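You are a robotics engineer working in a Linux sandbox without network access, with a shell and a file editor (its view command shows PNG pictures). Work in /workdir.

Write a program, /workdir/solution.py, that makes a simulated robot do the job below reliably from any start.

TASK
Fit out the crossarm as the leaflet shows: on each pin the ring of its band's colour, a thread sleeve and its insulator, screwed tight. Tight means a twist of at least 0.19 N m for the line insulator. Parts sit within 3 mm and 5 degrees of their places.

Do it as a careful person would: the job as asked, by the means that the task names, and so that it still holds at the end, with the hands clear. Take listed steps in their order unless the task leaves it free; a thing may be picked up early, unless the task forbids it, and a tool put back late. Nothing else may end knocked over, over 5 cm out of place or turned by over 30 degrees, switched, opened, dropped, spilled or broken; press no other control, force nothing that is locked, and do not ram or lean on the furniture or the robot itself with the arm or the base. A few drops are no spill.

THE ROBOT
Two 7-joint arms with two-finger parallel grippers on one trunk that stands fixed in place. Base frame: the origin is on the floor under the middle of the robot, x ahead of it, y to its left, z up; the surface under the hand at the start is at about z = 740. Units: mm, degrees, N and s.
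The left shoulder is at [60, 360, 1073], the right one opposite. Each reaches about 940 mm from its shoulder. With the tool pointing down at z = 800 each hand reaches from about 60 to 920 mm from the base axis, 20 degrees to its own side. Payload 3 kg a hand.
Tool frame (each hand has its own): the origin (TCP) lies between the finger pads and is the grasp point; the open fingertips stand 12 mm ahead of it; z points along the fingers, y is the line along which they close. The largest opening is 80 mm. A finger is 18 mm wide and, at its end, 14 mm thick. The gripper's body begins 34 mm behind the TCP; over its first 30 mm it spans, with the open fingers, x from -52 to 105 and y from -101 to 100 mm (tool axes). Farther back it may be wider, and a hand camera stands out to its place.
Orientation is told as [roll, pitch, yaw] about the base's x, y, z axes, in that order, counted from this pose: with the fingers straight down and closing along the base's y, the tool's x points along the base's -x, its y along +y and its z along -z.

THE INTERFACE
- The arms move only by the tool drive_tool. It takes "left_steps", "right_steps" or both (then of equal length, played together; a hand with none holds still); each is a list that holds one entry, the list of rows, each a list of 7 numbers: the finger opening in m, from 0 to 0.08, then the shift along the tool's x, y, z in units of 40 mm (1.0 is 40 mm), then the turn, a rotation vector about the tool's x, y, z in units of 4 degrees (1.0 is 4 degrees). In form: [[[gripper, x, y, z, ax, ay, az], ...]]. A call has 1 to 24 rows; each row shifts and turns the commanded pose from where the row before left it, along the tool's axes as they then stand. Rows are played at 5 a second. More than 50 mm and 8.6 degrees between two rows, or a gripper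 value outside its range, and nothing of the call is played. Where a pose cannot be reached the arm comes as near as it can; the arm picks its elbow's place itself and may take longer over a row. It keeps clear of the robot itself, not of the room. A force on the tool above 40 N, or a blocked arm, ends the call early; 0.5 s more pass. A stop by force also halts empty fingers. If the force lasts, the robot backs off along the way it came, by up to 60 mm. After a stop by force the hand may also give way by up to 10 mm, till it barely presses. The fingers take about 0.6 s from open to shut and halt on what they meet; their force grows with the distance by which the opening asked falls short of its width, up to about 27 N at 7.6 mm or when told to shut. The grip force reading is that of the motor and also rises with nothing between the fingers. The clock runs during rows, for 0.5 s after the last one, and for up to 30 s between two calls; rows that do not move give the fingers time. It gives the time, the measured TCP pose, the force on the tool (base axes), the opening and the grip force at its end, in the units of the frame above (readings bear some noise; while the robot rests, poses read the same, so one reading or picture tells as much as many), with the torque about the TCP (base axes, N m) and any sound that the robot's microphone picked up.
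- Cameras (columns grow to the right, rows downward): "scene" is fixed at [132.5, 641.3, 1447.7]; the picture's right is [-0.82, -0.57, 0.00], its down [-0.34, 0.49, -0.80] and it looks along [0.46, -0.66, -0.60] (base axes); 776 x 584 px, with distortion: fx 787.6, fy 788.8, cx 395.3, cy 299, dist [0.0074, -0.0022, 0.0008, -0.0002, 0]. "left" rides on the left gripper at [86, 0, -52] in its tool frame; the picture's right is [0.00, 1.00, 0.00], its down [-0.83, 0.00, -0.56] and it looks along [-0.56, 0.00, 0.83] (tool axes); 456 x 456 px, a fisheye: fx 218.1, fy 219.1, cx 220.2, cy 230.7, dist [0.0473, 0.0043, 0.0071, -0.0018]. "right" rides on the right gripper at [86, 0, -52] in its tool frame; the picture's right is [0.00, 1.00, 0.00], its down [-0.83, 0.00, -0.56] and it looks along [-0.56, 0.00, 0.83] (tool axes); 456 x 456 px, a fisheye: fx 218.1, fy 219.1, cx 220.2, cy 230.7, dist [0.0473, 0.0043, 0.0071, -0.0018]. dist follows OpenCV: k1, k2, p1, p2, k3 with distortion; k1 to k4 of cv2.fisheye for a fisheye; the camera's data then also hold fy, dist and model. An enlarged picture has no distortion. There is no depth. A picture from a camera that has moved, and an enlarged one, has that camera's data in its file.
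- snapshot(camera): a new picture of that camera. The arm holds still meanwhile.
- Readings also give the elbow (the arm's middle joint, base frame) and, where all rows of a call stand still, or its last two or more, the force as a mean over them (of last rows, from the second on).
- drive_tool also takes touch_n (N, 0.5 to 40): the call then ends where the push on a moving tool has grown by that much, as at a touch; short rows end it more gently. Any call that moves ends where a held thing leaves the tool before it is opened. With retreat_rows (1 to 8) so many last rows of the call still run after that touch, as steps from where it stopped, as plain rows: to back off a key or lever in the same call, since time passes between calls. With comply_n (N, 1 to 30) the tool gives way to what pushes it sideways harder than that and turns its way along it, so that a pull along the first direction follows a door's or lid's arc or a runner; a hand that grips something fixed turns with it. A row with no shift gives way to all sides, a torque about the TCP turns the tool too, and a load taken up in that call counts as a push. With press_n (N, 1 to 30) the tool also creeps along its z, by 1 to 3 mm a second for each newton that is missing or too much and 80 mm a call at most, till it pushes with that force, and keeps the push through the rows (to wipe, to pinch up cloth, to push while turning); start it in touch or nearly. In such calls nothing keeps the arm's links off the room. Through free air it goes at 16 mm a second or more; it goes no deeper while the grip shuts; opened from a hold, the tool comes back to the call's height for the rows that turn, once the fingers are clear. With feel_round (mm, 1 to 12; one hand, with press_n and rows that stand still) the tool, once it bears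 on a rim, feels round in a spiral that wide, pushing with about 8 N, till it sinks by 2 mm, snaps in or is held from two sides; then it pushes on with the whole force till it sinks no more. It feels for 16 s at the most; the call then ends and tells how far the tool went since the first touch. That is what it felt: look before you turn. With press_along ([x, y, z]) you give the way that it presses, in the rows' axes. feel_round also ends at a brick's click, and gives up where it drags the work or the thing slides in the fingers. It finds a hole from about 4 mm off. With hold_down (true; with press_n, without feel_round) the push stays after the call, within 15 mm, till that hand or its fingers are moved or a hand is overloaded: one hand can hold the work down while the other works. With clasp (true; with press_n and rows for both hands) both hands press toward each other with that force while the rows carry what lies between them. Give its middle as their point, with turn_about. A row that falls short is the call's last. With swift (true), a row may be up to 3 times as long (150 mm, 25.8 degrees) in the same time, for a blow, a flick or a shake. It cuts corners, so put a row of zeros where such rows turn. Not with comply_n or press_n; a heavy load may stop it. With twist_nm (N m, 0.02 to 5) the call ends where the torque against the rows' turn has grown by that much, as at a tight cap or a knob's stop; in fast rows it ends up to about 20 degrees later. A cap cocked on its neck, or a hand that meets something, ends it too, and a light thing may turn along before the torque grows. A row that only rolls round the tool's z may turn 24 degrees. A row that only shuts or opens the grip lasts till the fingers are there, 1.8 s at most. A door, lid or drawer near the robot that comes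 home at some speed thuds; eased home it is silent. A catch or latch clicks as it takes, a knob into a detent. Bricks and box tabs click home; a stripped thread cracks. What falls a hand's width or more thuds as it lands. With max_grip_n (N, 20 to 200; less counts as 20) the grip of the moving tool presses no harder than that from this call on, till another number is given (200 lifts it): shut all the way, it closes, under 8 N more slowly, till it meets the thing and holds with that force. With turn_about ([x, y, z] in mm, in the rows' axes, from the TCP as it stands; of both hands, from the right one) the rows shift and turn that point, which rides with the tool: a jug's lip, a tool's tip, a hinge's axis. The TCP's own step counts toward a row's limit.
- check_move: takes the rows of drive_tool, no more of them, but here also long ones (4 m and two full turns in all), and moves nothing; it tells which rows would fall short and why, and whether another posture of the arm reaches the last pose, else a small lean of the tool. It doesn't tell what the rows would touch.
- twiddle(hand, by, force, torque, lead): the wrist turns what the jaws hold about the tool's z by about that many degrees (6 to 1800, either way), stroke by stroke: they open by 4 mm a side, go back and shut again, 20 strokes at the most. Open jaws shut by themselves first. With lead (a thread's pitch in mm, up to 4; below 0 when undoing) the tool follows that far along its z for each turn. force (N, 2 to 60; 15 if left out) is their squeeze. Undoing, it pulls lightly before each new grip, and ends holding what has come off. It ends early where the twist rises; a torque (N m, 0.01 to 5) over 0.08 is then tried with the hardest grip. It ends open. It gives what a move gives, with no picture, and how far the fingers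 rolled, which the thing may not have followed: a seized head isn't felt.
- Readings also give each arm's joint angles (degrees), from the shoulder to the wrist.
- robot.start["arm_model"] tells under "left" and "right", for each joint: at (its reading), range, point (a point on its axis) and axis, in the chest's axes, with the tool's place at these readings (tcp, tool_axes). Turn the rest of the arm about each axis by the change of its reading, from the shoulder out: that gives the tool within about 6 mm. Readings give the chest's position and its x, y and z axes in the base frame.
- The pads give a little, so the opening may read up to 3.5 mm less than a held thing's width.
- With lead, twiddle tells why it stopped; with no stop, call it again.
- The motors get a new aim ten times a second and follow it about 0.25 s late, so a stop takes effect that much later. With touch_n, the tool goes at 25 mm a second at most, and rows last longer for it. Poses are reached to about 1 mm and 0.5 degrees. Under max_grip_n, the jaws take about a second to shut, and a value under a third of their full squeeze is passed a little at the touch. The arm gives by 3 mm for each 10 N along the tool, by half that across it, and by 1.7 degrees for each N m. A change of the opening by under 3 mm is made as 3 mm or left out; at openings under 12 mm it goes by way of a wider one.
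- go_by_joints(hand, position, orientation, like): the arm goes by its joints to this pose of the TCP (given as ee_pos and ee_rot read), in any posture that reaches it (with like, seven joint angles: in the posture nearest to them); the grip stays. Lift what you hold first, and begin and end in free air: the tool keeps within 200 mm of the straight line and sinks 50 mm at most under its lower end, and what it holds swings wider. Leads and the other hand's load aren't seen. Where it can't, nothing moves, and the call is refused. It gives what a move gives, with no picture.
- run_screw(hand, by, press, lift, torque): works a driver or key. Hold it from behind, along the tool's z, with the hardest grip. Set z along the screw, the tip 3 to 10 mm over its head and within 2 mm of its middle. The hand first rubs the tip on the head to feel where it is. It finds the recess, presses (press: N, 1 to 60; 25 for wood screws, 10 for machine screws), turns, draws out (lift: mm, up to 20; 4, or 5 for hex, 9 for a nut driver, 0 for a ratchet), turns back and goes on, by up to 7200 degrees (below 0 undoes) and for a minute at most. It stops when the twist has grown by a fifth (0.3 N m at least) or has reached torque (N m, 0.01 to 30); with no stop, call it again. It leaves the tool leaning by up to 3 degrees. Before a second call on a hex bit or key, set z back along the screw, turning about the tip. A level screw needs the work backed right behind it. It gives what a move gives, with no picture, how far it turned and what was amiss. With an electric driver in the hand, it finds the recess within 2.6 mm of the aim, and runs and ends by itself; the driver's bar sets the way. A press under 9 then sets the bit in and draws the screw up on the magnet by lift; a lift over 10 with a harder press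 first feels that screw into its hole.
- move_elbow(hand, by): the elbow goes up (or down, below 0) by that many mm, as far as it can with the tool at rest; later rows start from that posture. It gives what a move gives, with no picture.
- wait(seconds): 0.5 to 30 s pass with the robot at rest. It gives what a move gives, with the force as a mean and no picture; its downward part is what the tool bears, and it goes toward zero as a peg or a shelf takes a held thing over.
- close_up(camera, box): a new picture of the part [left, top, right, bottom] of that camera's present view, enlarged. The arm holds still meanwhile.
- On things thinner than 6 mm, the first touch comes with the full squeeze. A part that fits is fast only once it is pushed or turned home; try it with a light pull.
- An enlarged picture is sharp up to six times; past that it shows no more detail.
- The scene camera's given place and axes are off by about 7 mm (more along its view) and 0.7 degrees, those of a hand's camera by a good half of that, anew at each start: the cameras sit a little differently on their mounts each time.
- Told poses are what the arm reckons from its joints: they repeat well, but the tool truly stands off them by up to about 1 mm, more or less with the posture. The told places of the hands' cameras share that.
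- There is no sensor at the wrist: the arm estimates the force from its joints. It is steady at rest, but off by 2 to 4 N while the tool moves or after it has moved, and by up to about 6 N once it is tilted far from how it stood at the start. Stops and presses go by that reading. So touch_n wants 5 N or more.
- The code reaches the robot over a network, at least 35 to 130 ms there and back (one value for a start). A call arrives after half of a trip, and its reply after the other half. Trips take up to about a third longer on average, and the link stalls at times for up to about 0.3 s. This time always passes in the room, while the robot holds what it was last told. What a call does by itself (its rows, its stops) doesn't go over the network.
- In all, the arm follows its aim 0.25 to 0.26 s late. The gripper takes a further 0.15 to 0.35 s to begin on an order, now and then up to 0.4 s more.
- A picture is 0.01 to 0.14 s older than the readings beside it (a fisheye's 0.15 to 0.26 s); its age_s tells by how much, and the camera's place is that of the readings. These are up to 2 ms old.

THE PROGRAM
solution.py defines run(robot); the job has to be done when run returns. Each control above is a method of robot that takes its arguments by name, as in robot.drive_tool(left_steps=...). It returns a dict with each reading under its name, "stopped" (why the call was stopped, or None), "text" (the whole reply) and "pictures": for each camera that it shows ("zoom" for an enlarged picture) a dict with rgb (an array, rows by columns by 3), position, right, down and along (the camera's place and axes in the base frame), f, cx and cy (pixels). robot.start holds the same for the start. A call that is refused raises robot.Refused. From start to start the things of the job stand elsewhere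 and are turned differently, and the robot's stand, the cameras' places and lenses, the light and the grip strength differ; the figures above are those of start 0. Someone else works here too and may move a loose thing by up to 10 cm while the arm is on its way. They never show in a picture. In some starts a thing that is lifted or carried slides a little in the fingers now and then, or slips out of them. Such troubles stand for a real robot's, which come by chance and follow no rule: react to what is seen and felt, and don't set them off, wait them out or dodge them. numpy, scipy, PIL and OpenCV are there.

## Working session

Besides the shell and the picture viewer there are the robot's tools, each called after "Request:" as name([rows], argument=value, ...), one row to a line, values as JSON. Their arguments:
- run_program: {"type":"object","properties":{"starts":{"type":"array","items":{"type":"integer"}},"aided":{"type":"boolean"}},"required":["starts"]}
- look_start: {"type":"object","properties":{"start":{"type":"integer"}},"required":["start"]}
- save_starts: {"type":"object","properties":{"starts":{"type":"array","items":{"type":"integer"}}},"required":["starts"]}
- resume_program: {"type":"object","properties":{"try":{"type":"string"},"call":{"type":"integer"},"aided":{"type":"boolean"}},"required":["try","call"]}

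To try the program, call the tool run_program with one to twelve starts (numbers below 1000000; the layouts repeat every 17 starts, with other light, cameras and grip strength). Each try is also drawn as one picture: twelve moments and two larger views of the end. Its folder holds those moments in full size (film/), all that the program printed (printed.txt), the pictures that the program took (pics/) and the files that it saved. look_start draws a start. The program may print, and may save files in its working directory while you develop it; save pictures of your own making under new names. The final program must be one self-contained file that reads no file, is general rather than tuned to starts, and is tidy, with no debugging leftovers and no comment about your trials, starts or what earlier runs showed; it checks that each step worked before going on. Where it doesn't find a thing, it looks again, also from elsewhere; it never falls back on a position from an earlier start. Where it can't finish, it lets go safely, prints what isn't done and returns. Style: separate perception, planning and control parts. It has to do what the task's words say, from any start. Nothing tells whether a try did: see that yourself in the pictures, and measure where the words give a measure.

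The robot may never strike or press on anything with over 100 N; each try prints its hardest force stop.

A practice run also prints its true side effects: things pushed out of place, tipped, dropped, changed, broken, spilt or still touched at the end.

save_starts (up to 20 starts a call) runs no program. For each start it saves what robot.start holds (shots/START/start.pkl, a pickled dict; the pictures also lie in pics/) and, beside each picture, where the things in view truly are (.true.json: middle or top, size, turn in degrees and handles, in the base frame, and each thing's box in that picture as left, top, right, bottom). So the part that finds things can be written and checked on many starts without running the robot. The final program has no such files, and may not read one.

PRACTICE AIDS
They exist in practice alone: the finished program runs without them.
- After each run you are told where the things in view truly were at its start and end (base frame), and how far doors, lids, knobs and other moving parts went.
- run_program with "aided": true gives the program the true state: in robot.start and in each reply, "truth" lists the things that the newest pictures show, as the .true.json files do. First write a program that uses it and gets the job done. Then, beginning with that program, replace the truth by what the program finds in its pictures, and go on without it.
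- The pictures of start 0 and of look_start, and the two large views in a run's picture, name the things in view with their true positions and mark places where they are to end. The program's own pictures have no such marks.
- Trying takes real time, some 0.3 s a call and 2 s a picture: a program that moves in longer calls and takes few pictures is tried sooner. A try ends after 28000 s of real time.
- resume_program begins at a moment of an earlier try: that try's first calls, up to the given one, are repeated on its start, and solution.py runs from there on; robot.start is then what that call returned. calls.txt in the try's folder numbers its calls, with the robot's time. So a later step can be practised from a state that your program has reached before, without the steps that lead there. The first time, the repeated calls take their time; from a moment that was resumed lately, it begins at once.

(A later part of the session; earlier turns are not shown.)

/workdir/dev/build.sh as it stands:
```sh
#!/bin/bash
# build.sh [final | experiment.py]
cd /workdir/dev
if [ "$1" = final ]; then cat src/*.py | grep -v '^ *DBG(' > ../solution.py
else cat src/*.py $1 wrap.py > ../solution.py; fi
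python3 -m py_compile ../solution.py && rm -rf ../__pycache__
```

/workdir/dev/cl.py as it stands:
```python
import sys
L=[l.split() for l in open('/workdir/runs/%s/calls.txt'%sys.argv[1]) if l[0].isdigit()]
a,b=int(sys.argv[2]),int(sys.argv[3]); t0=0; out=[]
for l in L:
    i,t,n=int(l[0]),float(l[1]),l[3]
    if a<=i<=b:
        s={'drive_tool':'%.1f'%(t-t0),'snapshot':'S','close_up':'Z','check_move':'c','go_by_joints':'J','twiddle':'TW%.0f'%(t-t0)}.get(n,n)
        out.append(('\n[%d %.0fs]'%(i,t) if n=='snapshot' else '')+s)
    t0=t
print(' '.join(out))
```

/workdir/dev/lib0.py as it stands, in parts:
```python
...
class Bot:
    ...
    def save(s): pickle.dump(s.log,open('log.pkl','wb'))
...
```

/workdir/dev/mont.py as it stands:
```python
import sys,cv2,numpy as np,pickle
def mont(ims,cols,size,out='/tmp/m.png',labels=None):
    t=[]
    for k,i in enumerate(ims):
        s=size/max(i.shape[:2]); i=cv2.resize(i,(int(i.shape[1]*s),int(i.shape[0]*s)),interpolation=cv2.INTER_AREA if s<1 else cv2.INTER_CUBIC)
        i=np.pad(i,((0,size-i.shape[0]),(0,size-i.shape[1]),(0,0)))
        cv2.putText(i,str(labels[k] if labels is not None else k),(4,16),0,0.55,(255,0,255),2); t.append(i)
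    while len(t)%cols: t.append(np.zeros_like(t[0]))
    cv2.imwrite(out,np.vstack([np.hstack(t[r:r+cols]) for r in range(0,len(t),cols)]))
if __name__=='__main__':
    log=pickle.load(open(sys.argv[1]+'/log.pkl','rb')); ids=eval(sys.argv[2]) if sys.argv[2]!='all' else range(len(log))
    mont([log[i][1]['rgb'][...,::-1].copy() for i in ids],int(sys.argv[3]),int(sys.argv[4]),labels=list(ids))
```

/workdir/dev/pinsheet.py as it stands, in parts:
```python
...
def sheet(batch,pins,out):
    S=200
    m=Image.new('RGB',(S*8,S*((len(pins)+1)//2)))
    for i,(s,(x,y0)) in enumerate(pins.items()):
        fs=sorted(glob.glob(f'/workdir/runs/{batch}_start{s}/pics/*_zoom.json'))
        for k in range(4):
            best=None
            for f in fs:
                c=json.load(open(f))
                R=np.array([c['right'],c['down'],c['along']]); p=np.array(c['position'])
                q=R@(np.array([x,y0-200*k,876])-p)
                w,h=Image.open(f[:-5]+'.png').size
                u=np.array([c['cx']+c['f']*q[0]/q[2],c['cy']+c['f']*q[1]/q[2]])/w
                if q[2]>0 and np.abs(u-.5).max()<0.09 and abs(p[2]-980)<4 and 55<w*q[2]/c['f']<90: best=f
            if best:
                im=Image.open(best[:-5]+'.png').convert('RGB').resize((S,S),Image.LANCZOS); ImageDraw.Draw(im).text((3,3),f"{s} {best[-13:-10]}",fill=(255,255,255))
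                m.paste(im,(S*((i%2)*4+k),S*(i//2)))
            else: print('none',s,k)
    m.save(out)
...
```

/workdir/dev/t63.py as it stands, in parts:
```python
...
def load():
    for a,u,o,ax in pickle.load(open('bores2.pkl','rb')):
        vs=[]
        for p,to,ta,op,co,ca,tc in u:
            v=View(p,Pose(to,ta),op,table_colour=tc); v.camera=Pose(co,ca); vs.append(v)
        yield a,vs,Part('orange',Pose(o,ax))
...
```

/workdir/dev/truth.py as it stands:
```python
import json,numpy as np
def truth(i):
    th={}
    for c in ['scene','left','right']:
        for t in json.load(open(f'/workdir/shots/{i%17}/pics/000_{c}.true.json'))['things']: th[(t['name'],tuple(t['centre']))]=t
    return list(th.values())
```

```bash
cd /workdir/dev; ./build.sh final; cmp ../solution.py final_v4.py && cmp ../solution.py ../runs/078_start323/solution.py && echo "final restored"; tail -4 ../solution.py
```

```text
final restored

def run(robot):
    undone = Job(robot).do()
    print("not done: " + ", ".join(undone) if undone else "done")
```

Request:
run_program(starts=[324,325,326,327,328,329,330,331,332,333,334,335], aided=false)

```text
start 324: the program ran to its end; ended at 1055 s after 454 calls; force stops 0; side effects: none; picture: runs/083_start324/film.png
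truly, at the start (base frame, mm): phase ring middle [414.0, 56.0, 748.0], turned -143.0 degrees; thread sleeve middle [679.0, 300.0, 755.0], turned 117.0 degrees; phase ring middle [616.0, 105.0, 748.0], turned 43.0 degrees; thread sleeve middle [499.0, 249.0, 755.0], turned 26.0 degrees; phase ring middle [481.0, 123.0, 748.0], turned 12.0 degrees; thread sleeve middle [508.0, 59.0, 755.0], turned 160.0 degrees; phase ring middle [625.0, 173.0, 748.0], turned 148.0 degrees; thread sleeve middle [688.0, 9.0, 755.0], turned 19.0 degrees; line insulator middle [836.0, 462.0, 782.0], turned -115.0 degrees; line insulator middle [369.0, -96.0, 782.0], turned 11.0 degrees; line insulator middle [764.0, -238.0, 782.0], turned 164.0 degrees; line insulator middle [358.0, 339.0, 782.0], turned -13.0 degrees
truly, at the end (base frame, mm): phase ring middle [569.0, 420.0, 806.0], turned -85.0 degrees; phase ring middle [570.0, 221.0, 806.0], turned -2.0 degrees; phase ring middle [570.0, 20.0, 806.0], turned -59.0 degrees; phase ring middle [569.0, -180.0, 806.0], turned 1.0 degrees; line insulator middle [570.0, 420.0, 866.0], turned -141.0 degrees; line insulator middle [570.0, 220.0, 866.0], turned 57.0 degrees; line insulator middle [570.0, 20.0, 866.0], turned -170.0 degrees; line insulator middle [570.0, -180.0, 866.0], turned -140.0 degrees
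setback: the fingers did not get the ring
setback: the green ring is no longer where it was
setback: stopped in row 8 (right hand): the held thing left the tool
setback: stopped in row 5 (right hand): the held thing left the tool
setback: stopped in row 22 (right hand): the held thing left the tool
done

start 325: the program ran to its end; ended at 930 s after 354 calls; force stops 0; side effects: none; picture: runs/083_start325/film.png
truly, at the start (base frame, mm): phase ring middle [661.0, -56.0, 748.0], turned 98.0 degrees; thread sleeve middle [524.0, 67.0, 755.0], turned 136.0 degrees; phase ring middle [531.0, 255.0, 748.0], turned -116.0 degrees; thread sleeve middle [766.0, 120.0, 755.0], turned -22.0 degrees; phase ring middle [558.0, 4.0, 748.0], turned 48.0 degrees; thread sleeve middle [679.0, 123.0, 755.0], turned -124.0 degrees; phase ring middle [713.0, -348.0, 748.0], turned 101.0 degrees; thread sleeve middle [708.0, 67.0, 755.0], turned 99.0 degrees; line insulator middle [764.0, 382.0, 782.0], turned 63.0 degrees; line insulator middle [717.0, -200.0, 782.0], turned 174.0 degrees; line insulator middle [578.0, -383.0, 782.0], turned 73.0 degrees; line insulator middle [728.0, 224.0, 782.0], turned -102.0 degrees
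truly, at the end (base frame, mm): phase ring middle [620.0, 320.0, 806.0], turned 42.0 degrees; phase ring middle [620.0, 120.0, 806.0], turned -179.0 degrees; phase ring middle [621.0, -80.0, 806.0], turned 120.0 degrees; line insulator middle [620.0, 320.0, 866.0], turned 68.0 degrees; line insulator middle [620.0, 120.0, 866.0], turned -164.0 degrees; line insulator middle [620.0, -80.0, 866.0], turned 100.0 degrees; line insulator middle [620.0, -280.0, 866.0], turned -129.0 degrees
done

start 326: the program ran to its end; ended at 976 s after 362 calls; force stops 0; side effects: none; picture: runs/083_start326/film.png
truly, at the start (base frame, mm): phase ring middle [349.0, -50.0, 748.0], turned 82.0 degrees; thread sleeve middle [653.0, -2.0, 755.0], turned 82.0 degrees; phase ring middle [525.0, 51.0, 748.0], turned -30.0 degrees; thread sleeve middle [639.0, 80.0, 755.0], turned -18.0 degrees; phase ring middle [467.0, 117.0, 748.0], turned -26.0 degrees; thread sleeve middle [417.0, -34.0, 755.0], turned -6.0 degrees; phase ring middle [472.0, -34.0, 748.0], turned 144.0 degrees; thread sleeve middle [483.0, -141.0, 755.0], turned 44.0 degrees; line insulator middle [662.0, 443.0, 782.0], turned -108.0 degrees; line insulator middle [687.0, -107.0, 782.0], turned -86.0 degrees; line insulator middle [687.0, -317.0, 782.0], turned -90.0 degrees; line insulator middle [695.0, 294.0, 782.0], turned 92.0 degrees; leaflet middle [852.0, 17.0, 873.0], turned -88.0 degrees
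truly, at the end (base frame, mm): phase ring middle [569.0, 170.0, 806.0], turned -95.0 degrees; phase ring middle [569.0, -30.0, 806.0], turned -90.0 degrees; line insulator middle [570.0, 370.0, 866.0], turned -132.0 degrees; line insulator middle [570.0, 170.0, 866.0], turned -29.0 degrees; line insulator middle [570.0, -30.0, 866.0], turned -72.0 degrees; line insulator middle [570.0, -230.0, 866.0], turned 32.0 degrees
setback: the hand met something on its way to the ring
done

start 327: the program ran to its end; ended at 927 s after 352 calls; force stops 0; side effects: none; picture: runs/083_start327/film.png
truly, at the start (base frame, mm): phase ring middle [550.0, 173.0, 748.0], turned -147.0 degrees; thread sleeve middle [485.0, 146.0, 755.0], turned 34.0 degrees; phase ring middle [460.0, 299.0, 748.0], turned -108.0 degrees; thread sleeve middle [517.0, 265.0, 755.0], turned 111.0 degrees; phase ring middle [532.0, 67.0, 748.0], turned 14.0 degrees; thread sleeve middle [767.0, 288.0, 755.0], turned -77.0 degrees; phase ring middle [771.0, 138.0, 748.0], turned -3.0 degrees; thread sleeve middle [701.0, 82.0, 755.0], turned 24.0 degrees; line insulator middle [796.0, 502.0, 782.0], turned 12.0 degrees; line insulator middle [715.0, -44.0, 782.0], turned -74.0 degrees; line insulator middle [433.0, -34.0, 782.0], turned -127.0 degrees; line insulator middle [567.0, 489.0, 782.0], turned -127.0 degrees
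truly, at the end (base frame, mm): phase ring middle [620.0, 420.0, 806.0], turned -177.0 degrees; phase ring middle [620.0, 219.0, 806.0], turned -110.0 degrees; phase ring middle [620.0, 19.0, 806.0], turned -41.0 degrees; phase ring middle [620.0, -180.0, 806.0], turned -84.0 degrees; line insulator middle [620.0, 420.0, 866.0], turned 10.0 degrees; line insulator middle [620.0, 20.0, 866.0], turned -78.0 degrees; line insulator middle [620.0, 220.0, 866.0], turned -93.0 degrees; line insulator middle [620.0, -180.0, 866.0], turned 27.0 degrees
setback: the fingers did not get the sleeve
done

start 328: the program ran to its end; ended at 868 s after 324 calls; force stops 0; side effects: none; picture: runs/083_start328/film.png
truly, at the start (base frame, mm): phase ring middle [451.0, -108.0, 748.0], turned 54.0 degrees; thread sleeve middle [751.0, 102.0, 755.0], turned 1.0 degrees; phase ring middle [815.0, 24.0, 748.0], turned 102.0 degrees; thread sleeve middle [621.0, 190.0, 755.0], turned -50.0 degrees; phase ring middle [549.0, -79.0, 748.0], turned 7.0 degrees; thread sleeve middle [541.0, -460.0, 755.0], turned 164.0 degrees; phase ring middle [504.0, -287.0, 748.0], turned 36.0 degrees; thread sleeve middle [610.0, -88.0, 755.0], turned 102.0 degrees; line insulator middle [829.0, 255.0, 782.0], turned -149.0 degrees; line insulator middle [783.0, -304.0, 782.0], turned -109.0 degrees; line insulator middle [646.0, -568.0, 782.0], turned -35.0 degrees; line insulator middle [733.0, -146.0, 782.0], turned -53.0 degrees
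truly, at the end (base frame, mm): phase ring middle [670.0, 170.0, 806.0], turned 76.0 degrees; thread sleeve middle [670.0, -30.0, 867.0], turned -73.0 degrees; phase ring middle [671.0, -29.0, 806.0], turned -175.0 degrees; thread sleeve middle [670.0, 170.0, 867.0], turned -97.0 degrees; phase ring middle [670.0, -230.0, 806.0], turned 41.0 degrees; thread sleeve middle [670.0, -430.0, 867.0], turned -166.0 degrees; phase ring middle [670.0, -430.0, 806.0], turned 20.0 degrees; thread sleeve middle [670.0, -230.0, 867.0], turned 163.0 degrees; line insulator middle [670.0, 170.0, 866.0], turned -162.0 degrees; line insulator middle [670.0, -30.0, 866.0], turned -67.0 degrees; line insulator middle [670.0, -230.0, 866.0], turned -4.0 degrees; line insulator middle [670.0, -430.0, 866.0], turned -5.0 degrees
done

start 329: the program ran to its end; ended at 946 s after 377 calls; force stops 0; side effects: none; picture: runs/083_start329/film.png
truly, at the start (base frame, mm): phase ring middle [461.0, 228.0, 748.0], turned -36.0 degrees; thread sleeve middle [527.0, -18.0, 755.0], turned 86.0 degrees; phase ring middle [735.0, 114.0, 748.0], turned -64.0 degrees; thread sleeve middle [497.0, 155.0, 755.0], turned -163.0 degrees; phase ring middle [715.0, -31.0, 748.0], turned 130.0 degrees; thread sleeve middle [671.0, 108.0, 755.0], turned 87.0 degrees; phase ring middle [577.0, 94.0, 748.0], turned 108.0 degrees; thread sleeve middle [465.0, -260.0, 755.0], turned -39.0 degrees; line insulator middle [727.0, 328.0, 782.0], turned -151.0 degrees; line insulator middle [737.0, -173.0, 782.0], turned -32.0 degrees; line insulator middle [751.0, -337.0, 782.0], turned 77.0 degrees; line insulator middle [736.0, 208.0, 782.0], turned -90.0 degrees
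truly, at the end (base frame, mm): phase ring middle [620.0, 320.0, 806.0], turned -27.0 degrees; phase ring middle [620.0, 120.0, 806.0], turned 18.0 degrees; phase ring middle [619.0, -80.0, 806.0], turned -151.0 degrees; phase ring middle [620.0, -281.0, 806.0], turned 175.0 degrees; line insulator middle [620.0, 320.0, 866.0], turned -159.0 degrees; line insulator middle [620.0, 120.0, 866.0], turned -6.0 degrees; line insulator middle [620.0, -80.0, 866.0], turned 107.0 degrees; line insulator middle [620.0, -280.0, 866.0], turned 160.0 degrees
setback: stopped in row 5 (right hand): the held thing left the tool
done

start 330: the program ran to its end; ended at 893 s after 350 calls; force stops 0; side effects: none; picture: runs/083_start330/film.png
truly, at the start (base frame, mm): phase ring middle [476.0, 7.0, 748.0], turned -112.0 degrees; thread sleeve middle [668.0, 218.0, 755.0], turned -163.0 degrees; phase ring middle [709.0, 95.0, 748.0], turned -20.0 degrees; thread sleeve middle [437.0, 195.0, 755.0], turned -33.0 degrees; phase ring middle [552.0, 117.0, 748.0], turned 82.0 degrees; thread sleeve middle [749.0, -82.0, 755.0], turned 28.0 degrees; phase ring middle [544.0, -34.0, 748.0], turned 179.0 degrees; thread sleeve middle [600.0, -407.0, 755.0], turned 27.0 degrees; line insulator middle [686.0, 363.0, 782.0], turned 136.0 degrees; line insulator middle [486.0, -250.0, 782.0], turned -106.0 degrees; line insulator middle [752.0, -392.0, 782.0], turned 154.0 degrees; line insulator middle [755.0, 203.0, 782.0], turned 100.0 degrees
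truly, at the end (base frame, mm): phase ring middle [620.0, 270.0, 806.0], turned -94.0 degrees; phase ring middle [621.0, 70.0, 806.0], turned 73.0 degrees; phase ring middle [620.0, -130.0, 806.0], turned -35.0 degrees; line insulator middle [620.0, 270.0, 866.0], turned 166.0 degrees; line insulator middle [620.0, 70.0, 866.0], turned -73.0 degrees; line insulator middle [620.0, -130.0, 866.0], turned 178.0 degrees; line insulator middle [620.0, -330.0, 866.0], turned 29.0 degrees
done

start 331: the program ran to its end; ended at 1381 s after 600 calls; force stops 0; side effects: none; picture: runs/083_start331/film.png
truly, at the start (base frame, mm): phase ring middle [688.0, 150.0, 748.0], turned -165.0 degrees; thread sleeve middle [581.0, 8.0, 755.0], turned -94.0 degrees; phase ring middle [474.0, 161.0, 748.0], turned -84.0 degrees; thread sleeve middle [391.0, -31.0, 755.0], turned -2.0 degrees; phase ring middle [565.0, 411.0, 748.0], turned -41.0 degrees; thread sleeve middle [552.0, -109.0, 755.0], turned -90.0 degrees; phase ring middle [406.0, 55.0, 748.0], turned 23.0 degrees; thread sleeve middle [560.0, 205.0, 755.0], turned 156.0 degrees; line insulator middle [782.0, 498.0, 782.0], turned -89.0 degrees; line insulator middle [715.0, 35.0, 782.0], turned 52.0 degrees; line insulator middle [420.0, -169.0, 782.0], turned 67.0 degrees; line insulator middle [714.0, 246.0, 782.0], turned 177.0 degrees
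truly, at the end (base frame, mm): phase ring middle [620.0, 420.0, 806.0], turned -167.0 degrees; phase ring middle [620.0, 219.0, 806.0], turned -90.0 degrees; phase ring middle [621.0, 20.0, 806.0], turned -80.0 degrees; phase ring middle [620.0, -180.0, 806.0], turned 0.0 degrees; line insulator middle [620.0, 420.0, 866.0], turned -102.0 degrees; line insulator middle [620.0, 220.0, 866.0], turned 26.0 degrees; line insulator middle [620.0, 20.0, 866.0], turned 81.0 degrees; line insulator middle [620.0, -180.0, 866.0], turned -107.0 degrees
setback: stopped in row 4 (right hand): the held thing left the tool
setback: the hand met something on its way to the insulator
done

start 332: the program ran to its end; ended at 988 s after 367 calls; force stops 0; side effects: none; picture: runs/083_start332/film.png
truly, at the start (base frame, mm): phase ring middle [491.0, -72.0, 748.0], turned -116.0 degrees; thread sleeve middle [752.0, -258.0, 755.0], turned 50.0 degrees; phase ring middle [805.0, -46.0, 748.0], turned 179.0 degrees; thread sleeve middle [610.0, -86.0, 755.0], turned 125.0 degrees; phase ring middle [632.0, 77.0, 748.0], turned 17.0 degrees; thread sleeve middle [566.0, -94.0, 755.0], turned 18.0 degrees; phase ring middle [612.0, -325.0, 748.0], turned 62.0 degrees; thread sleeve middle [711.0, -105.0, 755.0], turned 12.0 degrees; line insulator middle [834.0, 280.0, 782.0], turned -82.0 degrees; line insulator middle [787.0, -163.0, 782.0], turned -11.0 degrees; line insulator middle [737.0, -355.0, 782.0], turned 131.0 degrees; line insulator middle [747.0, 53.0, 782.0], turned 129.0 degrees
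truly, at the end (base frame, mm): phase ring middle [671.0, 270.0, 806.0], turned -115.0 degrees; phase ring middle [670.0, 71.0, 806.0], turned 144.0 degrees; phase ring middle [670.0, -130.0, 806.0], turned 88.0 degrees; thread sleeve middle [670.0, 70.0, 867.0], turned -34.0 degrees; phase ring middle [670.0, -331.0, 806.0], turned 119.0 degrees; thread sleeve middle [670.0, -131.0, 867.0], turned 76.0 degrees; line insulator middle [670.0, 270.0, 866.0], turned -98.0 degrees; line insulator middle [670.0, 70.0, 866.0], turned 59.0 degrees; line insulator middle [670.0, -130.0, 866.0], turned -171.0 degrees; line insulator middle [670.0, -330.0, 866.0], turned 38.0 degrees
setback: the fingers did not get the sleeve
done

start 333: the program ran to its end; ended at 991 s after 365 calls; force stops 0; side effects: none; picture: runs/083_start333/film.png
truly, at the start (base frame, mm): phase ring middle [501.0, -294.0, 748.0], turned 110.0 degrees; thread sleeve middle [696.0, -4.0, 755.0], turned -70.0 degrees; phase ring middle [653.0, 107.0, 748.0], turned -164.0 degrees; thread sleeve middle [522.0, 233.0, 755.0], turned 61.0 degrees; phase ring middle [680.0, -134.0, 748.0], turned -142.0 degrees; thread sleeve middle [532.0, 101.0, 755.0], turned -125.0 degrees; phase ring middle [450.0, 8.0, 748.0], turned -161.0 degrees; thread sleeve middle [680.0, -330.0, 755.0], turned 10.0 degrees; line insulator middle [442.0, 142.0, 782.0], turned -10.0 degrees; line insulator middle [690.0, -242.0, 782.0], turned 83.0 degrees; line insulator middle [804.0, -375.0, 782.0], turned 29.0 degrees; line insulator middle [704.0, 343.0, 782.0], turned -98.0 degrees; leaflet middle [866.0, -35.0, 873.0], turned -90.0 degrees
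truly, at the end (base frame, mm): phase ring middle [569.0, 270.0, 806.0], turned 88.0 degrees; phase ring middle [570.0, 69.0, 806.0], turned 146.0 degrees; phase ring middle [571.0, -130.0, 806.0], turned 137.0 degrees; line insulator middle [570.0, 270.0, 866.0], turned 16.0 degrees; line insulator middle [570.0, 70.0, 866.0], turned 107.0 degrees; line insulator middle [570.0, -130.0, 866.0], turned 51.0 degrees; line insulator middle [570.0, -330.0, 866.0], turned -170.0 degrees
setback: the fingers did not get the insulator
done

start 334: the program ran to its end; ended at 1083 s after 439 calls; force stops 0; side effects: none; picture: runs/083_start334/film.png
truly, at the start (base frame, mm): phase ring middle [658.0, 18.0, 748.0], turned 101.0 degrees; thread sleeve middle [556.0, -187.0, 755.0], turned 113.0 degrees; phase ring middle [523.0, 67.0, 748.0], turned 101.0 degrees; thread sleeve middle [427.0, -160.0, 755.0], turned 170.0 degrees; phase ring middle [416.0, -28.0, 748.0], turned -132.0 degrees; thread sleeve middle [579.0, -387.0, 755.0], turned 46.0 degrees; phase ring middle [520.0, -110.0, 748.0], turned -52.0 degrees; thread sleeve middle [654.0, -145.0, 755.0], turned -5.0 degrees; line insulator middle [757.0, 332.0, 782.0], turned -75.0 degrees; line insulator middle [719.0, -287.0, 782.0], turned -86.0 degrees; line insulator middle [767.0, -444.0, 782.0], turned 47.0 degrees; line insulator middle [695.0, 226.0, 782.0], turned -94.0 degrees
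truly, at the end (base frame, mm): phase ring middle [620.0, 220.0, 806.0], turned -140.0 degrees; phase ring middle [620.0, 21.0, 806.0], turned 153.0 degrees; phase ring middle [620.0, -180.0, 806.0], turned -141.0 degrees; thread sleeve middle [620.0, -380.0, 867.0], turned 89.0 degrees; phase ring middle [619.0, -380.0, 806.0], turned -1.0 degrees; line insulator middle [620.0, -180.0, 866.0], turned -78.0 degrees; line insulator middle [620.0, 220.0, 866.0], turned -18.0 degrees; line insulator middle [620.0, 20.0, 866.0], turned 90.0 degrees; line insulator middle [620.0, -380.0, 866.0], turned -76.0 degrees
setback: stopped in row 14 (left hand): the held thing left the tool
setback: the ring is not on the pin
setback: no brown insulator was found that can be taken
done

start 335: the program ran to its end; ended at 900 s after 338 calls; force stops 0; side effects: none; picture: runs/083_start335/film.png
truly, at the start (base frame, mm): phase ring middle [715.0, 82.0, 748.0], turned -48.0 degrees; thread sleeve middle [457.0, 45.0, 755.0], turned -40.0 degrees; phase ring middle [695.0, 149.0, 748.0], turned -8.0 degrees; thread sleeve middle [585.0, 121.0, 755.0], turned 90.0 degrees; phase ring middle [666.0, 479.0, 748.0], turned 1.0 degrees; thread sleeve middle [754.0, 14.0, 755.0], turned 32.0 degrees; phase ring middle [832.0, -244.0, 748.0], turned -111.0 degrees; thread sleeve middle [575.0, 218.0, 755.0], turned -73.0 degrees; line insulator middle [728.0, 332.0, 782.0], turned 8.0 degrees; line insulator middle [727.0, -179.0, 782.0], turned 157.0 degrees; line insulator middle [490.0, -56.0, 782.0], turned 23.0 degrees; line insulator middle [525.0, 423.0, 782.0], turned 173.0 degrees
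truly, at the end (base frame, mm): phase ring middle [620.0, 420.0, 806.0], turned -83.0 degrees; phase ring middle [620.0, 219.0, 806.0], turned -67.0 degrees; phase ring middle [620.0, 19.0, 806.0], turned 54.0 degrees; thread sleeve middle [620.0, -180.0, 867.0], turned 62.0 degrees; phase ring middle [620.0, -180.0, 806.0], turned 150.0 degrees; line insulator middle [620.0, 420.0, 866.0], turned 25.0 degrees; line insulator middle [620.0, 20.0, 866.0], turned -174.0 degrees; line insulator middle [620.0, 220.0, 866.0], turned 50.0 degrees; line insulator middle [620.0, -180.0, 866.0], turned 101.0 degrees
done
```

```bash
cd /workdir; cmp solution.py dev/final_v4.py && echo same; sed -i 's/<0.09 and abs(p\[2\]-980)<4/<0.16 and abs(p[2]-980)<6/' dev/pinsheet.py; python3 - <<'E'
import glob, sys
sys.path.insert(0,'dev')
from pinsheet import sheet
from PIL import Image, ImageDraw
runs=sorted(glob.glob('runs/083_start3*'))
W,H=400,250
m=Image.new('RGB',(W*4,H*3))
for i,r in enumerate(runs):
    im=Image.open(sorted(glob.glob(r+'/film/*.png'))[-1]).convert('RGB').resize((W,H),Image.LANCZOS); ImageDraw.Draw(im).text((5,5),r[-3:],fill=(255,255,0))
    m.paste(im,(W*(i%4),H*(i//4)))
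m.save('/tmp/ends083.png')
sheet('083',{324:(570,420),325:(620,320),326:(570,370),327:(620,420),328:(670,170),329:(620,320),330:(620,270),331:(620,420),332:(670,270),333:(570,270),334:(620,220),335:(620,420)},'/tmp/pins083.png')
E
rm -rf dev/__pycache__; python3 dev/cl.py 083_start331 55 600
```

```text
same
3.5 Z c 4.4 
[59 101s]S Z c 1.8 2.8 4.0 4.4 1.8 1.2 1.5 c 1.8 
[71 126s]S Z c 1.7 1.4 4.2 4.4 1.8 1.4 c 1.0 
[82 146s]S Z c 1.6 1.0 4.0 1.0 4.4 1.8 1.6 c 2.0 
[94 167s]S Z c 1.2 0.8 4.8 1.0 1.7 3.0 Z 1.4 1.0 1.0 1.0 4.8 1.3 1.0 0.8 Z c 2.2 
[115 197s]S Z c 2.1 4.6 1.8 4.2 Z 1.4 1.0 1.0 1.0 4.6 1.2 1.0 1.4 Z 5.6 c 4.0 
[135 234s]S Z c 1.2 0.8 5.0 1.7 4.0 Z 5.1 1.4 1.0 0.8 Z 2.7 Z 2.7 Z 5.9 c 3.6 
[156 272s]S Z c 1.6 1.5 4.0 1.0 4.4 1.8 1.4 c 1.0 
[168 293s]S Z c 1.6 1.0 4.2 1.0 4.4 1.8 1.4 c 1.4 
[180 314s]S Z c 1.4 1.5 4.2 4.4 1.8 1.2 1.4 c 1.4 
[192 335s]S Z c 1.6 1.4 4.2 1.1 1.0 4.4 1.8 1.6 c 1.0 
[205 358s]S Z c 1.6 1.0 4.0 4.4 1.8 1.4 c 1.2 
[216 378s]S Z c 1.7 1.1 4.2 1.0 4.4 1.8 1.6 c 1.1 
[228 400s]S Z c 1.6 1.0 4.2 1.0 4.4 1.8 1.4 c 1.4 
[240 421s]S Z c 1.8 1.4 4.2 4.4 1.8 1.4 c 1.9 
[251 442s]S Z c 1.6 1.8 4.2 1.0 4.4 1.9 1.4 c 1.4 
[263 464s]S Z c 1.6 1.4 4.0 1.0 4.5 1.7 1.7 c 1.3 
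[275 486s]S Z c 1.6 1.4 4.2 4.4 1.8 1.6 c 1.4 
[286 508s]S Z c 1.6 4.8 4.3 1.0 4.4 1.8 1.2 1.4 c 4.6 
[299 537s]S Z c 1.6 1.5 4.2 1.0 4.4 1.8 2.0 c 1.4 
[311 560s]S Z c 1.4 2.0 4.0 4.4 1.8 1.4 c 1.8 
[322 580s]S Z c 1.2 1.4 4.6 1.7 3.8 Z 1.3 4.6 1.5 1.0 1.1 Z c 2.4 
[339 606s]S Z c 1.0 2.0 4.6 1.2 4.4 Z 1.3 1.1 3.3 7.1 1.2 1.0 1.7 Z 5.8 c 3.8 
[359 648s]S Z 5.7 c 3.8 
[364 658s]S Z c 1.8 4.6 1.0 1.2 4.8 Z 1.3 1.0 3.9 1.0 1.0 4.6 J J J J J 2.8 Z c 3.6 
[388 701s]S Z c 0.8 4.6 1.0 1.0 1.2 3.5 Z 2.5 3.3 1.3 1.0 1.0 Z 5.3 c 3.4 
[407 733s]S Z c 1.2 0.8 4.6 1.3 1.4 1.0 1.8 1.4 
[418 748s]S c 1.4 
[421 750s]S Z c 3.4 Z c 1.2 Z c 1.2 4.4 4.7 1.7 4.0 Z 4.9 1.0 1.8 5.8 0.8 c 4.0 
[443 797s]S Z c 1.8 Z c 1.0 Z c 2.0 4.7 1.2 5.4 3.2 Z 4.1 1.6 1.0 5.5 0.8 J J J J J 4.4 Z c 4.2 
[472 849s]S Z c 1.2 1.0 2.8 1.0 2.1 3.5 Z 1.4 1.0 1.0 4.1 0.8 1.6 1.2 0.8 1.0 Z 0.9 2.4 1.0 TW71 1.3 TW23 1.4 0.8 1.0 Z c 3.0 
[504 981s]S Z c 1.0 2.8 1.0 1.8 3.5 Z 1.3 4.1 1.8 1.2 0.8 1.0 Z 0.9 2.2 TW78 1.3 0.8 1.2 Z c 3.6 
[529 1092s]S Z c 1.1 2.3 2.0 1.0 
[536 1099s]S 5.5 c 3.0 
[540 1108s]S Z c 1.0 1.0 2.8 1.7 3.6 Z 1.4 4.0 1.8 1.6 0.9 4.8 3.9 Z 1.3 3.0 2.2 1.0 1.0 1.1 1.0 TW66 1.2 TW22 1.2 0.8 1.1 Z c 2.4 
[573 1243s]S Z c 1.1 2.6 1.8 4.9 Z 1.4 1.0 4.0 1.6 1.2 1.6 5.4 0.8 3.0 Z 2.7 2.5 TW69 0.8 TW25 0.8 0.8 1.0 Z 4.1
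```

View /tmp/ends083.png

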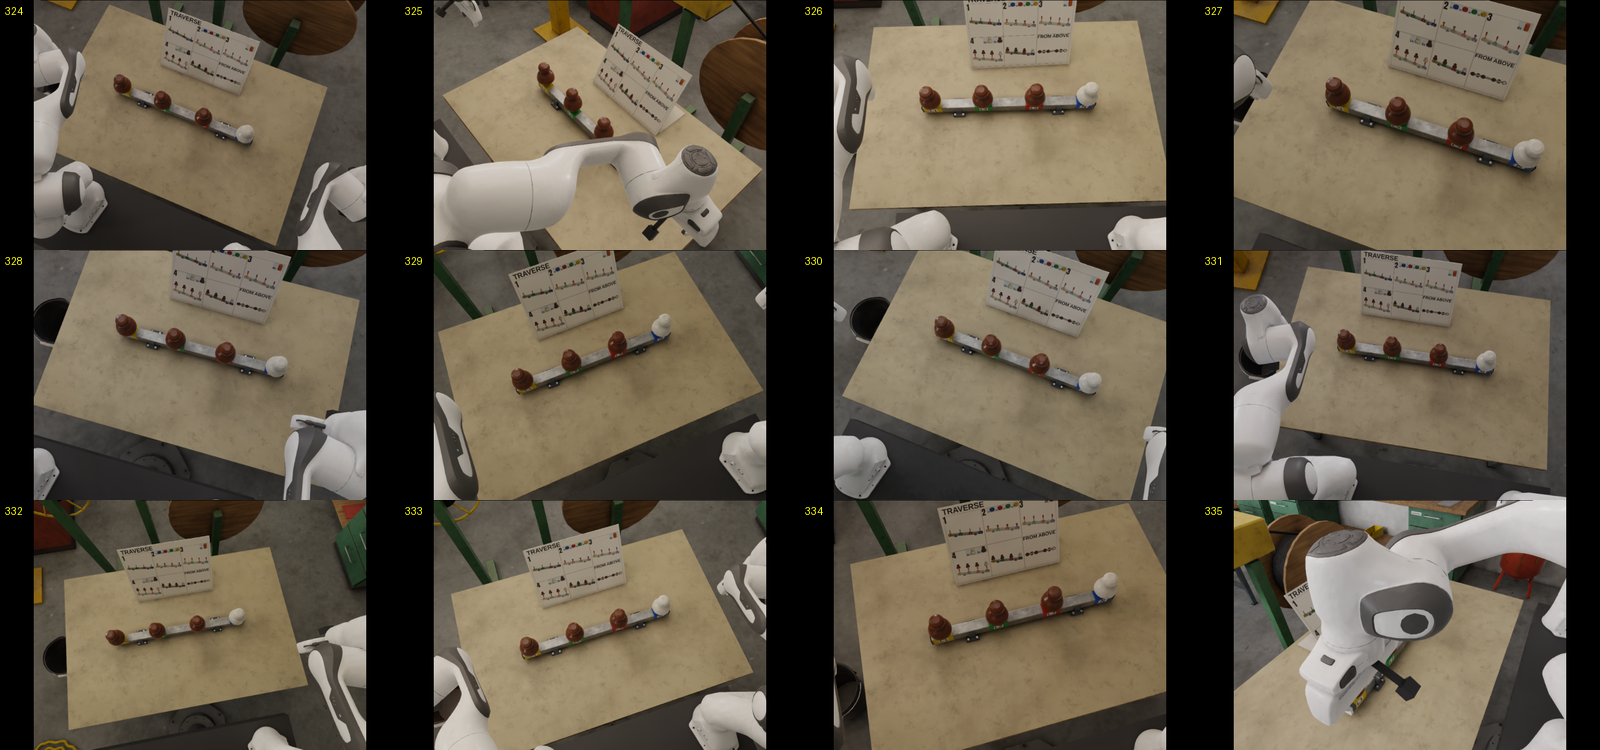

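View /tmp/pins083.png

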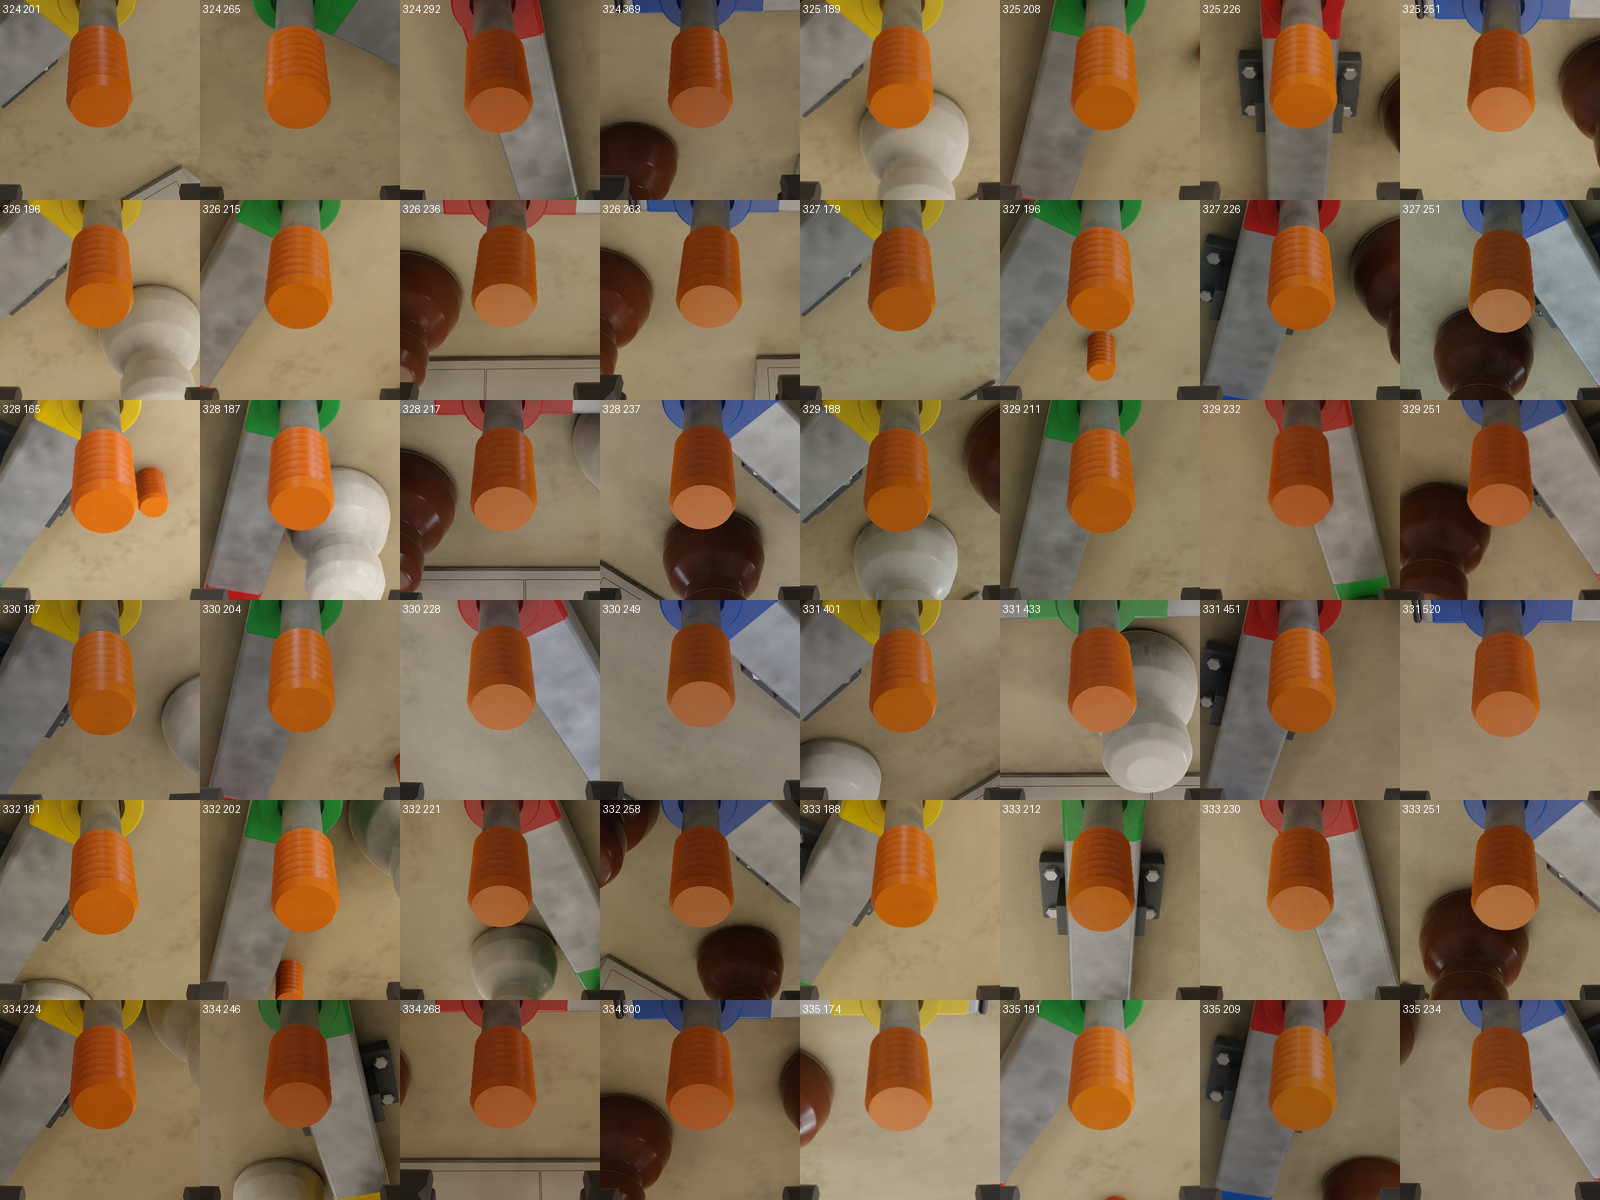

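```bash
cd /workdir; python3 - <<'E'
import glob, json, numpy as np, cv2
from PIL import Image, ImageDraw
fs=sorted(glob.glob('runs/083_start331/pics/*_zoom.json'))
S=220; sel=[]
for f in fs:
    n=int(f[-13:-10])
    if not 55<n<380: continue
    c=json.load(open(f)); im=Image.open(f[:-5]+'.png').convert('RGB')
    hsv=cv2.cvtColor(np.array(im),cv2.COLOR_RGB2HSV); w=im.size[0]
    m=(hsv[...,0]>20)&(hsv[...,0]<34)&(hsv[...,1]>170)
    R=np.array([c['right'],c['down'],c['along']]); p=np.array(c['position'])
    d=R.T@np.array([(w/2-c['cx'])/c['f'],(w/2-c['cy'])/c['f'],1]); q=p+d*(748-p[2])/d[2]
    if m[w//3:2*w//3,w//3:2*w//3].mean()>0.2: sel.append((n,im,q))
print([(n,q[:2].round().tolist()) for n,_,q in sel])
m=Image.new('RGB',(S*7,S*((len(sel)+6)//7)))
for i,(n,im,q) in enumerate(sel):
    im=im.resize((S,S),Image.LANCZOS); ImageDraw.Draw(im).text((3,3),f"{n} {q[:2].round()}",fill=(255,255,255)); m.paste(im,(S*(i%7),S*(i//7)))
m.save('/tmp/drag331.png')
E
```

```text
[(74, [693.0, 154.0]), (90, [676.0, 136.0]), (103, [680.0, 160.0]), (187, [678.0, 135.0]), (201, [681.0, 159.0]), (214, [678.0, 136.0]), (227, [679.0, 161.0]), (241, [682.0, 135.0]), (253, [681.0, 160.0]), (266, [682.0, 135.0]), (279, [681.0, 162.0]), (291, [685.0, 137.0]), (304, [682.0, 159.0]), (317, [683.0, 135.0]), (329, [684.0, 155.0]), (343, [684.0, 129.0]), (356, [682.0, 151.0]), (367, [723.0, 172.0]), (375, [735.0, 327.0])]
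```

View /tmp/drag331.png

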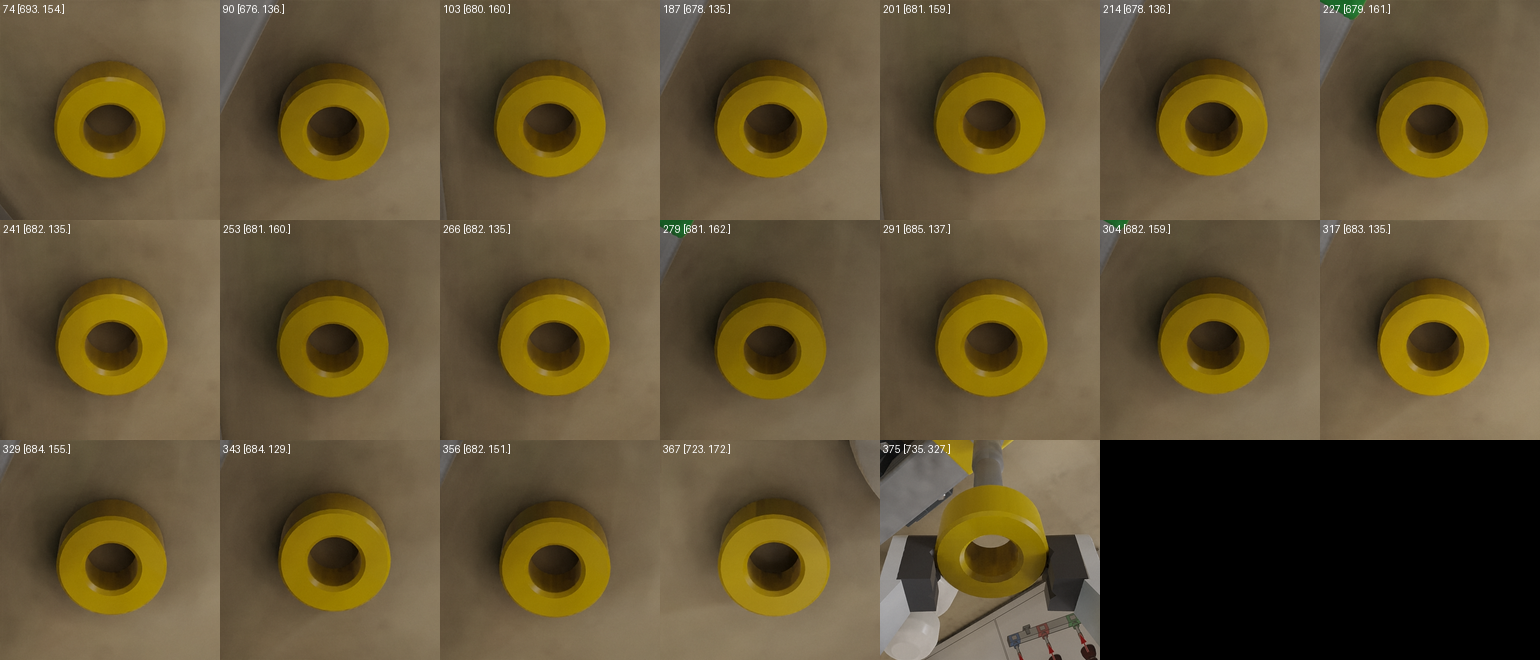

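```bash
cd /workdir/dev; ./build.sh; cat rp.py | head -60; cat wrap.py | head -70
```

```text
import glob,pickle,time,sys,os
from mont import mont
from truth import truth
def DBG(*a): pass
def TRUE(*a): pass
for f in sorted(glob.glob('/workdir/dev/src/*.py')): exec(compile(open(f).read(),f,'exec'))
np.set_printoptions(precision=3,suppress=True,linewidth=170)
def rot(rpy): return Rotation.from_euler('xyz',rpy,degrees=True).as_matrix()@TOOL_DOWN
def calls(d):
    log=pickle.load(open(d+'/calls.pkl','rb'))
    files={}
    for f in sorted(glob.glob(d+'/pics/*.png'),key=lambda f:int(os.path.basename(f).split('_')[0])): files.setdefault(f[:-4].split('_')[-1],[]).append(f)
    for i,(n,k,r) in enumerate(log):
        for c,p in r.get('pictures',{}).items():
            p['file']=files[c].pop(0); p['rgb']=cv2.imread(p['file'])[...,::-1].copy()
    return log
def views_of(d,mounts=None):
    out={};tc={}
    for i,(n,k,r) in enumerate(calls(d)):
        if 'left_ee_pos' in r: last=r
        if n in('snapshot','close_up') and k['camera']!='scene':
            h=k['camera'];p=list(r['pictures'].values())[0]
            v=View(p,Pose(np.array(last[h+'_ee_pos']),rot(last[h+'_ee_rot'])),last[h+'_grip_width'],mounts[h] if mounts else np.zeros(6),tc.get(h) if n=='close_up' else None)
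            tc[h]=v.table_colour; v.hand=h; v.call=i; out[i]=v
    return out
COL={'yellow':(0,255,255),'green':(0,255,0),'blue':(255,0,0),'red':(0,0,255),'orange':(0,140,255),'brown':(20,50,120),'white':(255,255,255)}
def classes(v):
    o=np.zeros_like(v.rgb)
    for k in list(COL)[::-1]: o[v.looks_like(k)>.5]=COL[k]
    return o
def bgr(v): return v.rgb[...,::-1].copy()
def draw(im,v,pieces,col=(255,0,255)):
    cv2.drawContours(im,cv2.findContours(v.silhouette(pieces).astype(np.uint8),cv2.RETR_LIST,1)[0],-1,col,1); return im
import re
def mounts_of(d):
    t=open(d+'/debug.txt').read()
    ms=re.findall(r'calibrate \[([^\]]*)\]',t)
    ms=[np.array(m.split(),float)[:6] for m in ms]
    return {'right':ms[0],'left':ms[-1]}
def dbg(d,key):
    return [(int(l[1:l.index(']')]),l.strip()) for l in open(d+'/debug.txt') if l.startswith('[') and l.split(' ',1)[1].startswith(key)]
def holds(name):
    for o in pickle.load(open('/workdir/dev/holds_%s.pkl'%name,'rb')):
        p,a,b,w,m,tc=o['view']; yield {**o,'view':View(p,Pose(a,b),w,m,tc),'hold':Pose(*o['hold'])}
import json
CAM_IN_TOOL=Pose(np.array([86.,0,-52]),Rotation.from_matrix(np.array([[0,1,0],[-.83,0,-.56],[-.56,0,.83]]).T).as_matrix())
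def file_view(f,mount,opening=80,tc=None):
    p=json.load(open(f[:-4]+'.json')); p['rgb']=cv2.imread(f)[...,::-1].copy()
    cam=Pose(np.array(p['position'],float),Rotation.from_matrix(np.array([p['right'],p['down'],p['along']]).T).as_matrix())
    return View(p,cam@CAM_IN_TOOL.inverse(),opening,mount,tc)


# ---- development wrapper
import pickle as _pk, sys as _sys, time as _time, traceback as _tb
class _Logged:
    def __init__(s, robot):
        s._r = robot; s.start = robot.start; s.Refused = robot.Refused; s.log = [("start", {}, s._slim(robot.start))]
    def _slim(s, r):
        r = dict(r); r["pictures"] = {c: {k: v for k, v in p.items() if k != "rgb"} for c, p in r.get("pictures", {}).items()}; return r
    def __getattr__(s, name):
        def f(**k):
            try: r = getattr(s._r, name)(**k)
            except s.Refused as e:
                s.log.append((name, k, {"refused": str(e)})); raise
            s.log.append((name, k, s._slim(r))); return r
        return f
_run = run
_L = None
def DBG(*a):
    _f.write("[%d] " % (len(_L.log) - 1) + " ".join(str(np.round(x, 2)) if isinstance(x, (np.ndarray, float, np.floating)) else str(x) for x in a) + "\n"); _f.flush()
def run(robot):
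    global _L, _f
    _L = _Logged(robot); _f = open("debug.txt", "w")
    try: _run(_L)
    finally: _pk.dump(_L.log, open("calls.pkl", "wb"))
def TRUE(point, kind=""):
    th = [t for t in _L.log[-1][2].get("truth", []) if kind in t["name"]]
    if not th: return "T:-"
    t = min(th, key=lambda t: np.linalg.norm(np.array(t["centre"]) - point))
    return "T:%s/%s" % (np.round(np.array(t["centre"]) - point, 1).tolist(), t["tilt"])
Arm.force = property(lambda s: s._read("contact_force"))
```

Request:
run_program(starts=[331], aided=true)

```text
start 331: the program ran to its end; ended at 961 s after 360 calls; force stops 0; side effects: none; picture: runs/084_start331/film.png
truly, at the start (base frame, mm): phase ring middle [688.0, 150.0, 748.0], turned -165.0 degrees; thread sleeve middle [581.0, 8.0, 755.0], turned -94.0 degrees; phase ring middle [474.0, 161.0, 748.0], turned -84.0 degrees; thread sleeve middle [391.0, -31.0, 755.0], turned -2.0 degrees; phase ring middle [565.0, 411.0, 748.0], turned -41.0 degrees; thread sleeve middle [552.0, -109.0, 755.0], turned -90.0 degrees; phase ring middle [406.0, 55.0, 748.0], turned 23.0 degrees; thread sleeve middle [560.0, 205.0, 755.0], turned 156.0 degrees; line insulator middle [782.0, 498.0, 782.0], turned -89.0 degrees; line insulator middle [715.0, 35.0, 782.0], turned 52.0 degrees; line insulator middle [420.0, -169.0, 782.0], turned 67.0 degrees; line insulator middle [714.0, 246.0, 782.0], turned 177.0 degrees
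truly, at the end (base frame, mm): phase ring middle [620.0, 420.0, 806.0], turned -164.0 degrees; phase ring middle [621.0, 220.0, 806.0], turned -81.0 degrees; phase ring middle [620.0, 20.0, 806.0], turned -122.0 degrees; phase ring middle [620.0, -181.0, 806.0], turned -5.0 degrees; line insulator middle [620.0, 420.0, 866.0], turned -97.0 degrees; line insulator middle [620.0, 220.0, 866.0], turned 27.0 degrees; line insulator middle [620.0, 20.0, 866.0], turned 97.0 degrees; line insulator middle [620.0, -180.0, 866.0], turned -107.0 degrees
done
```

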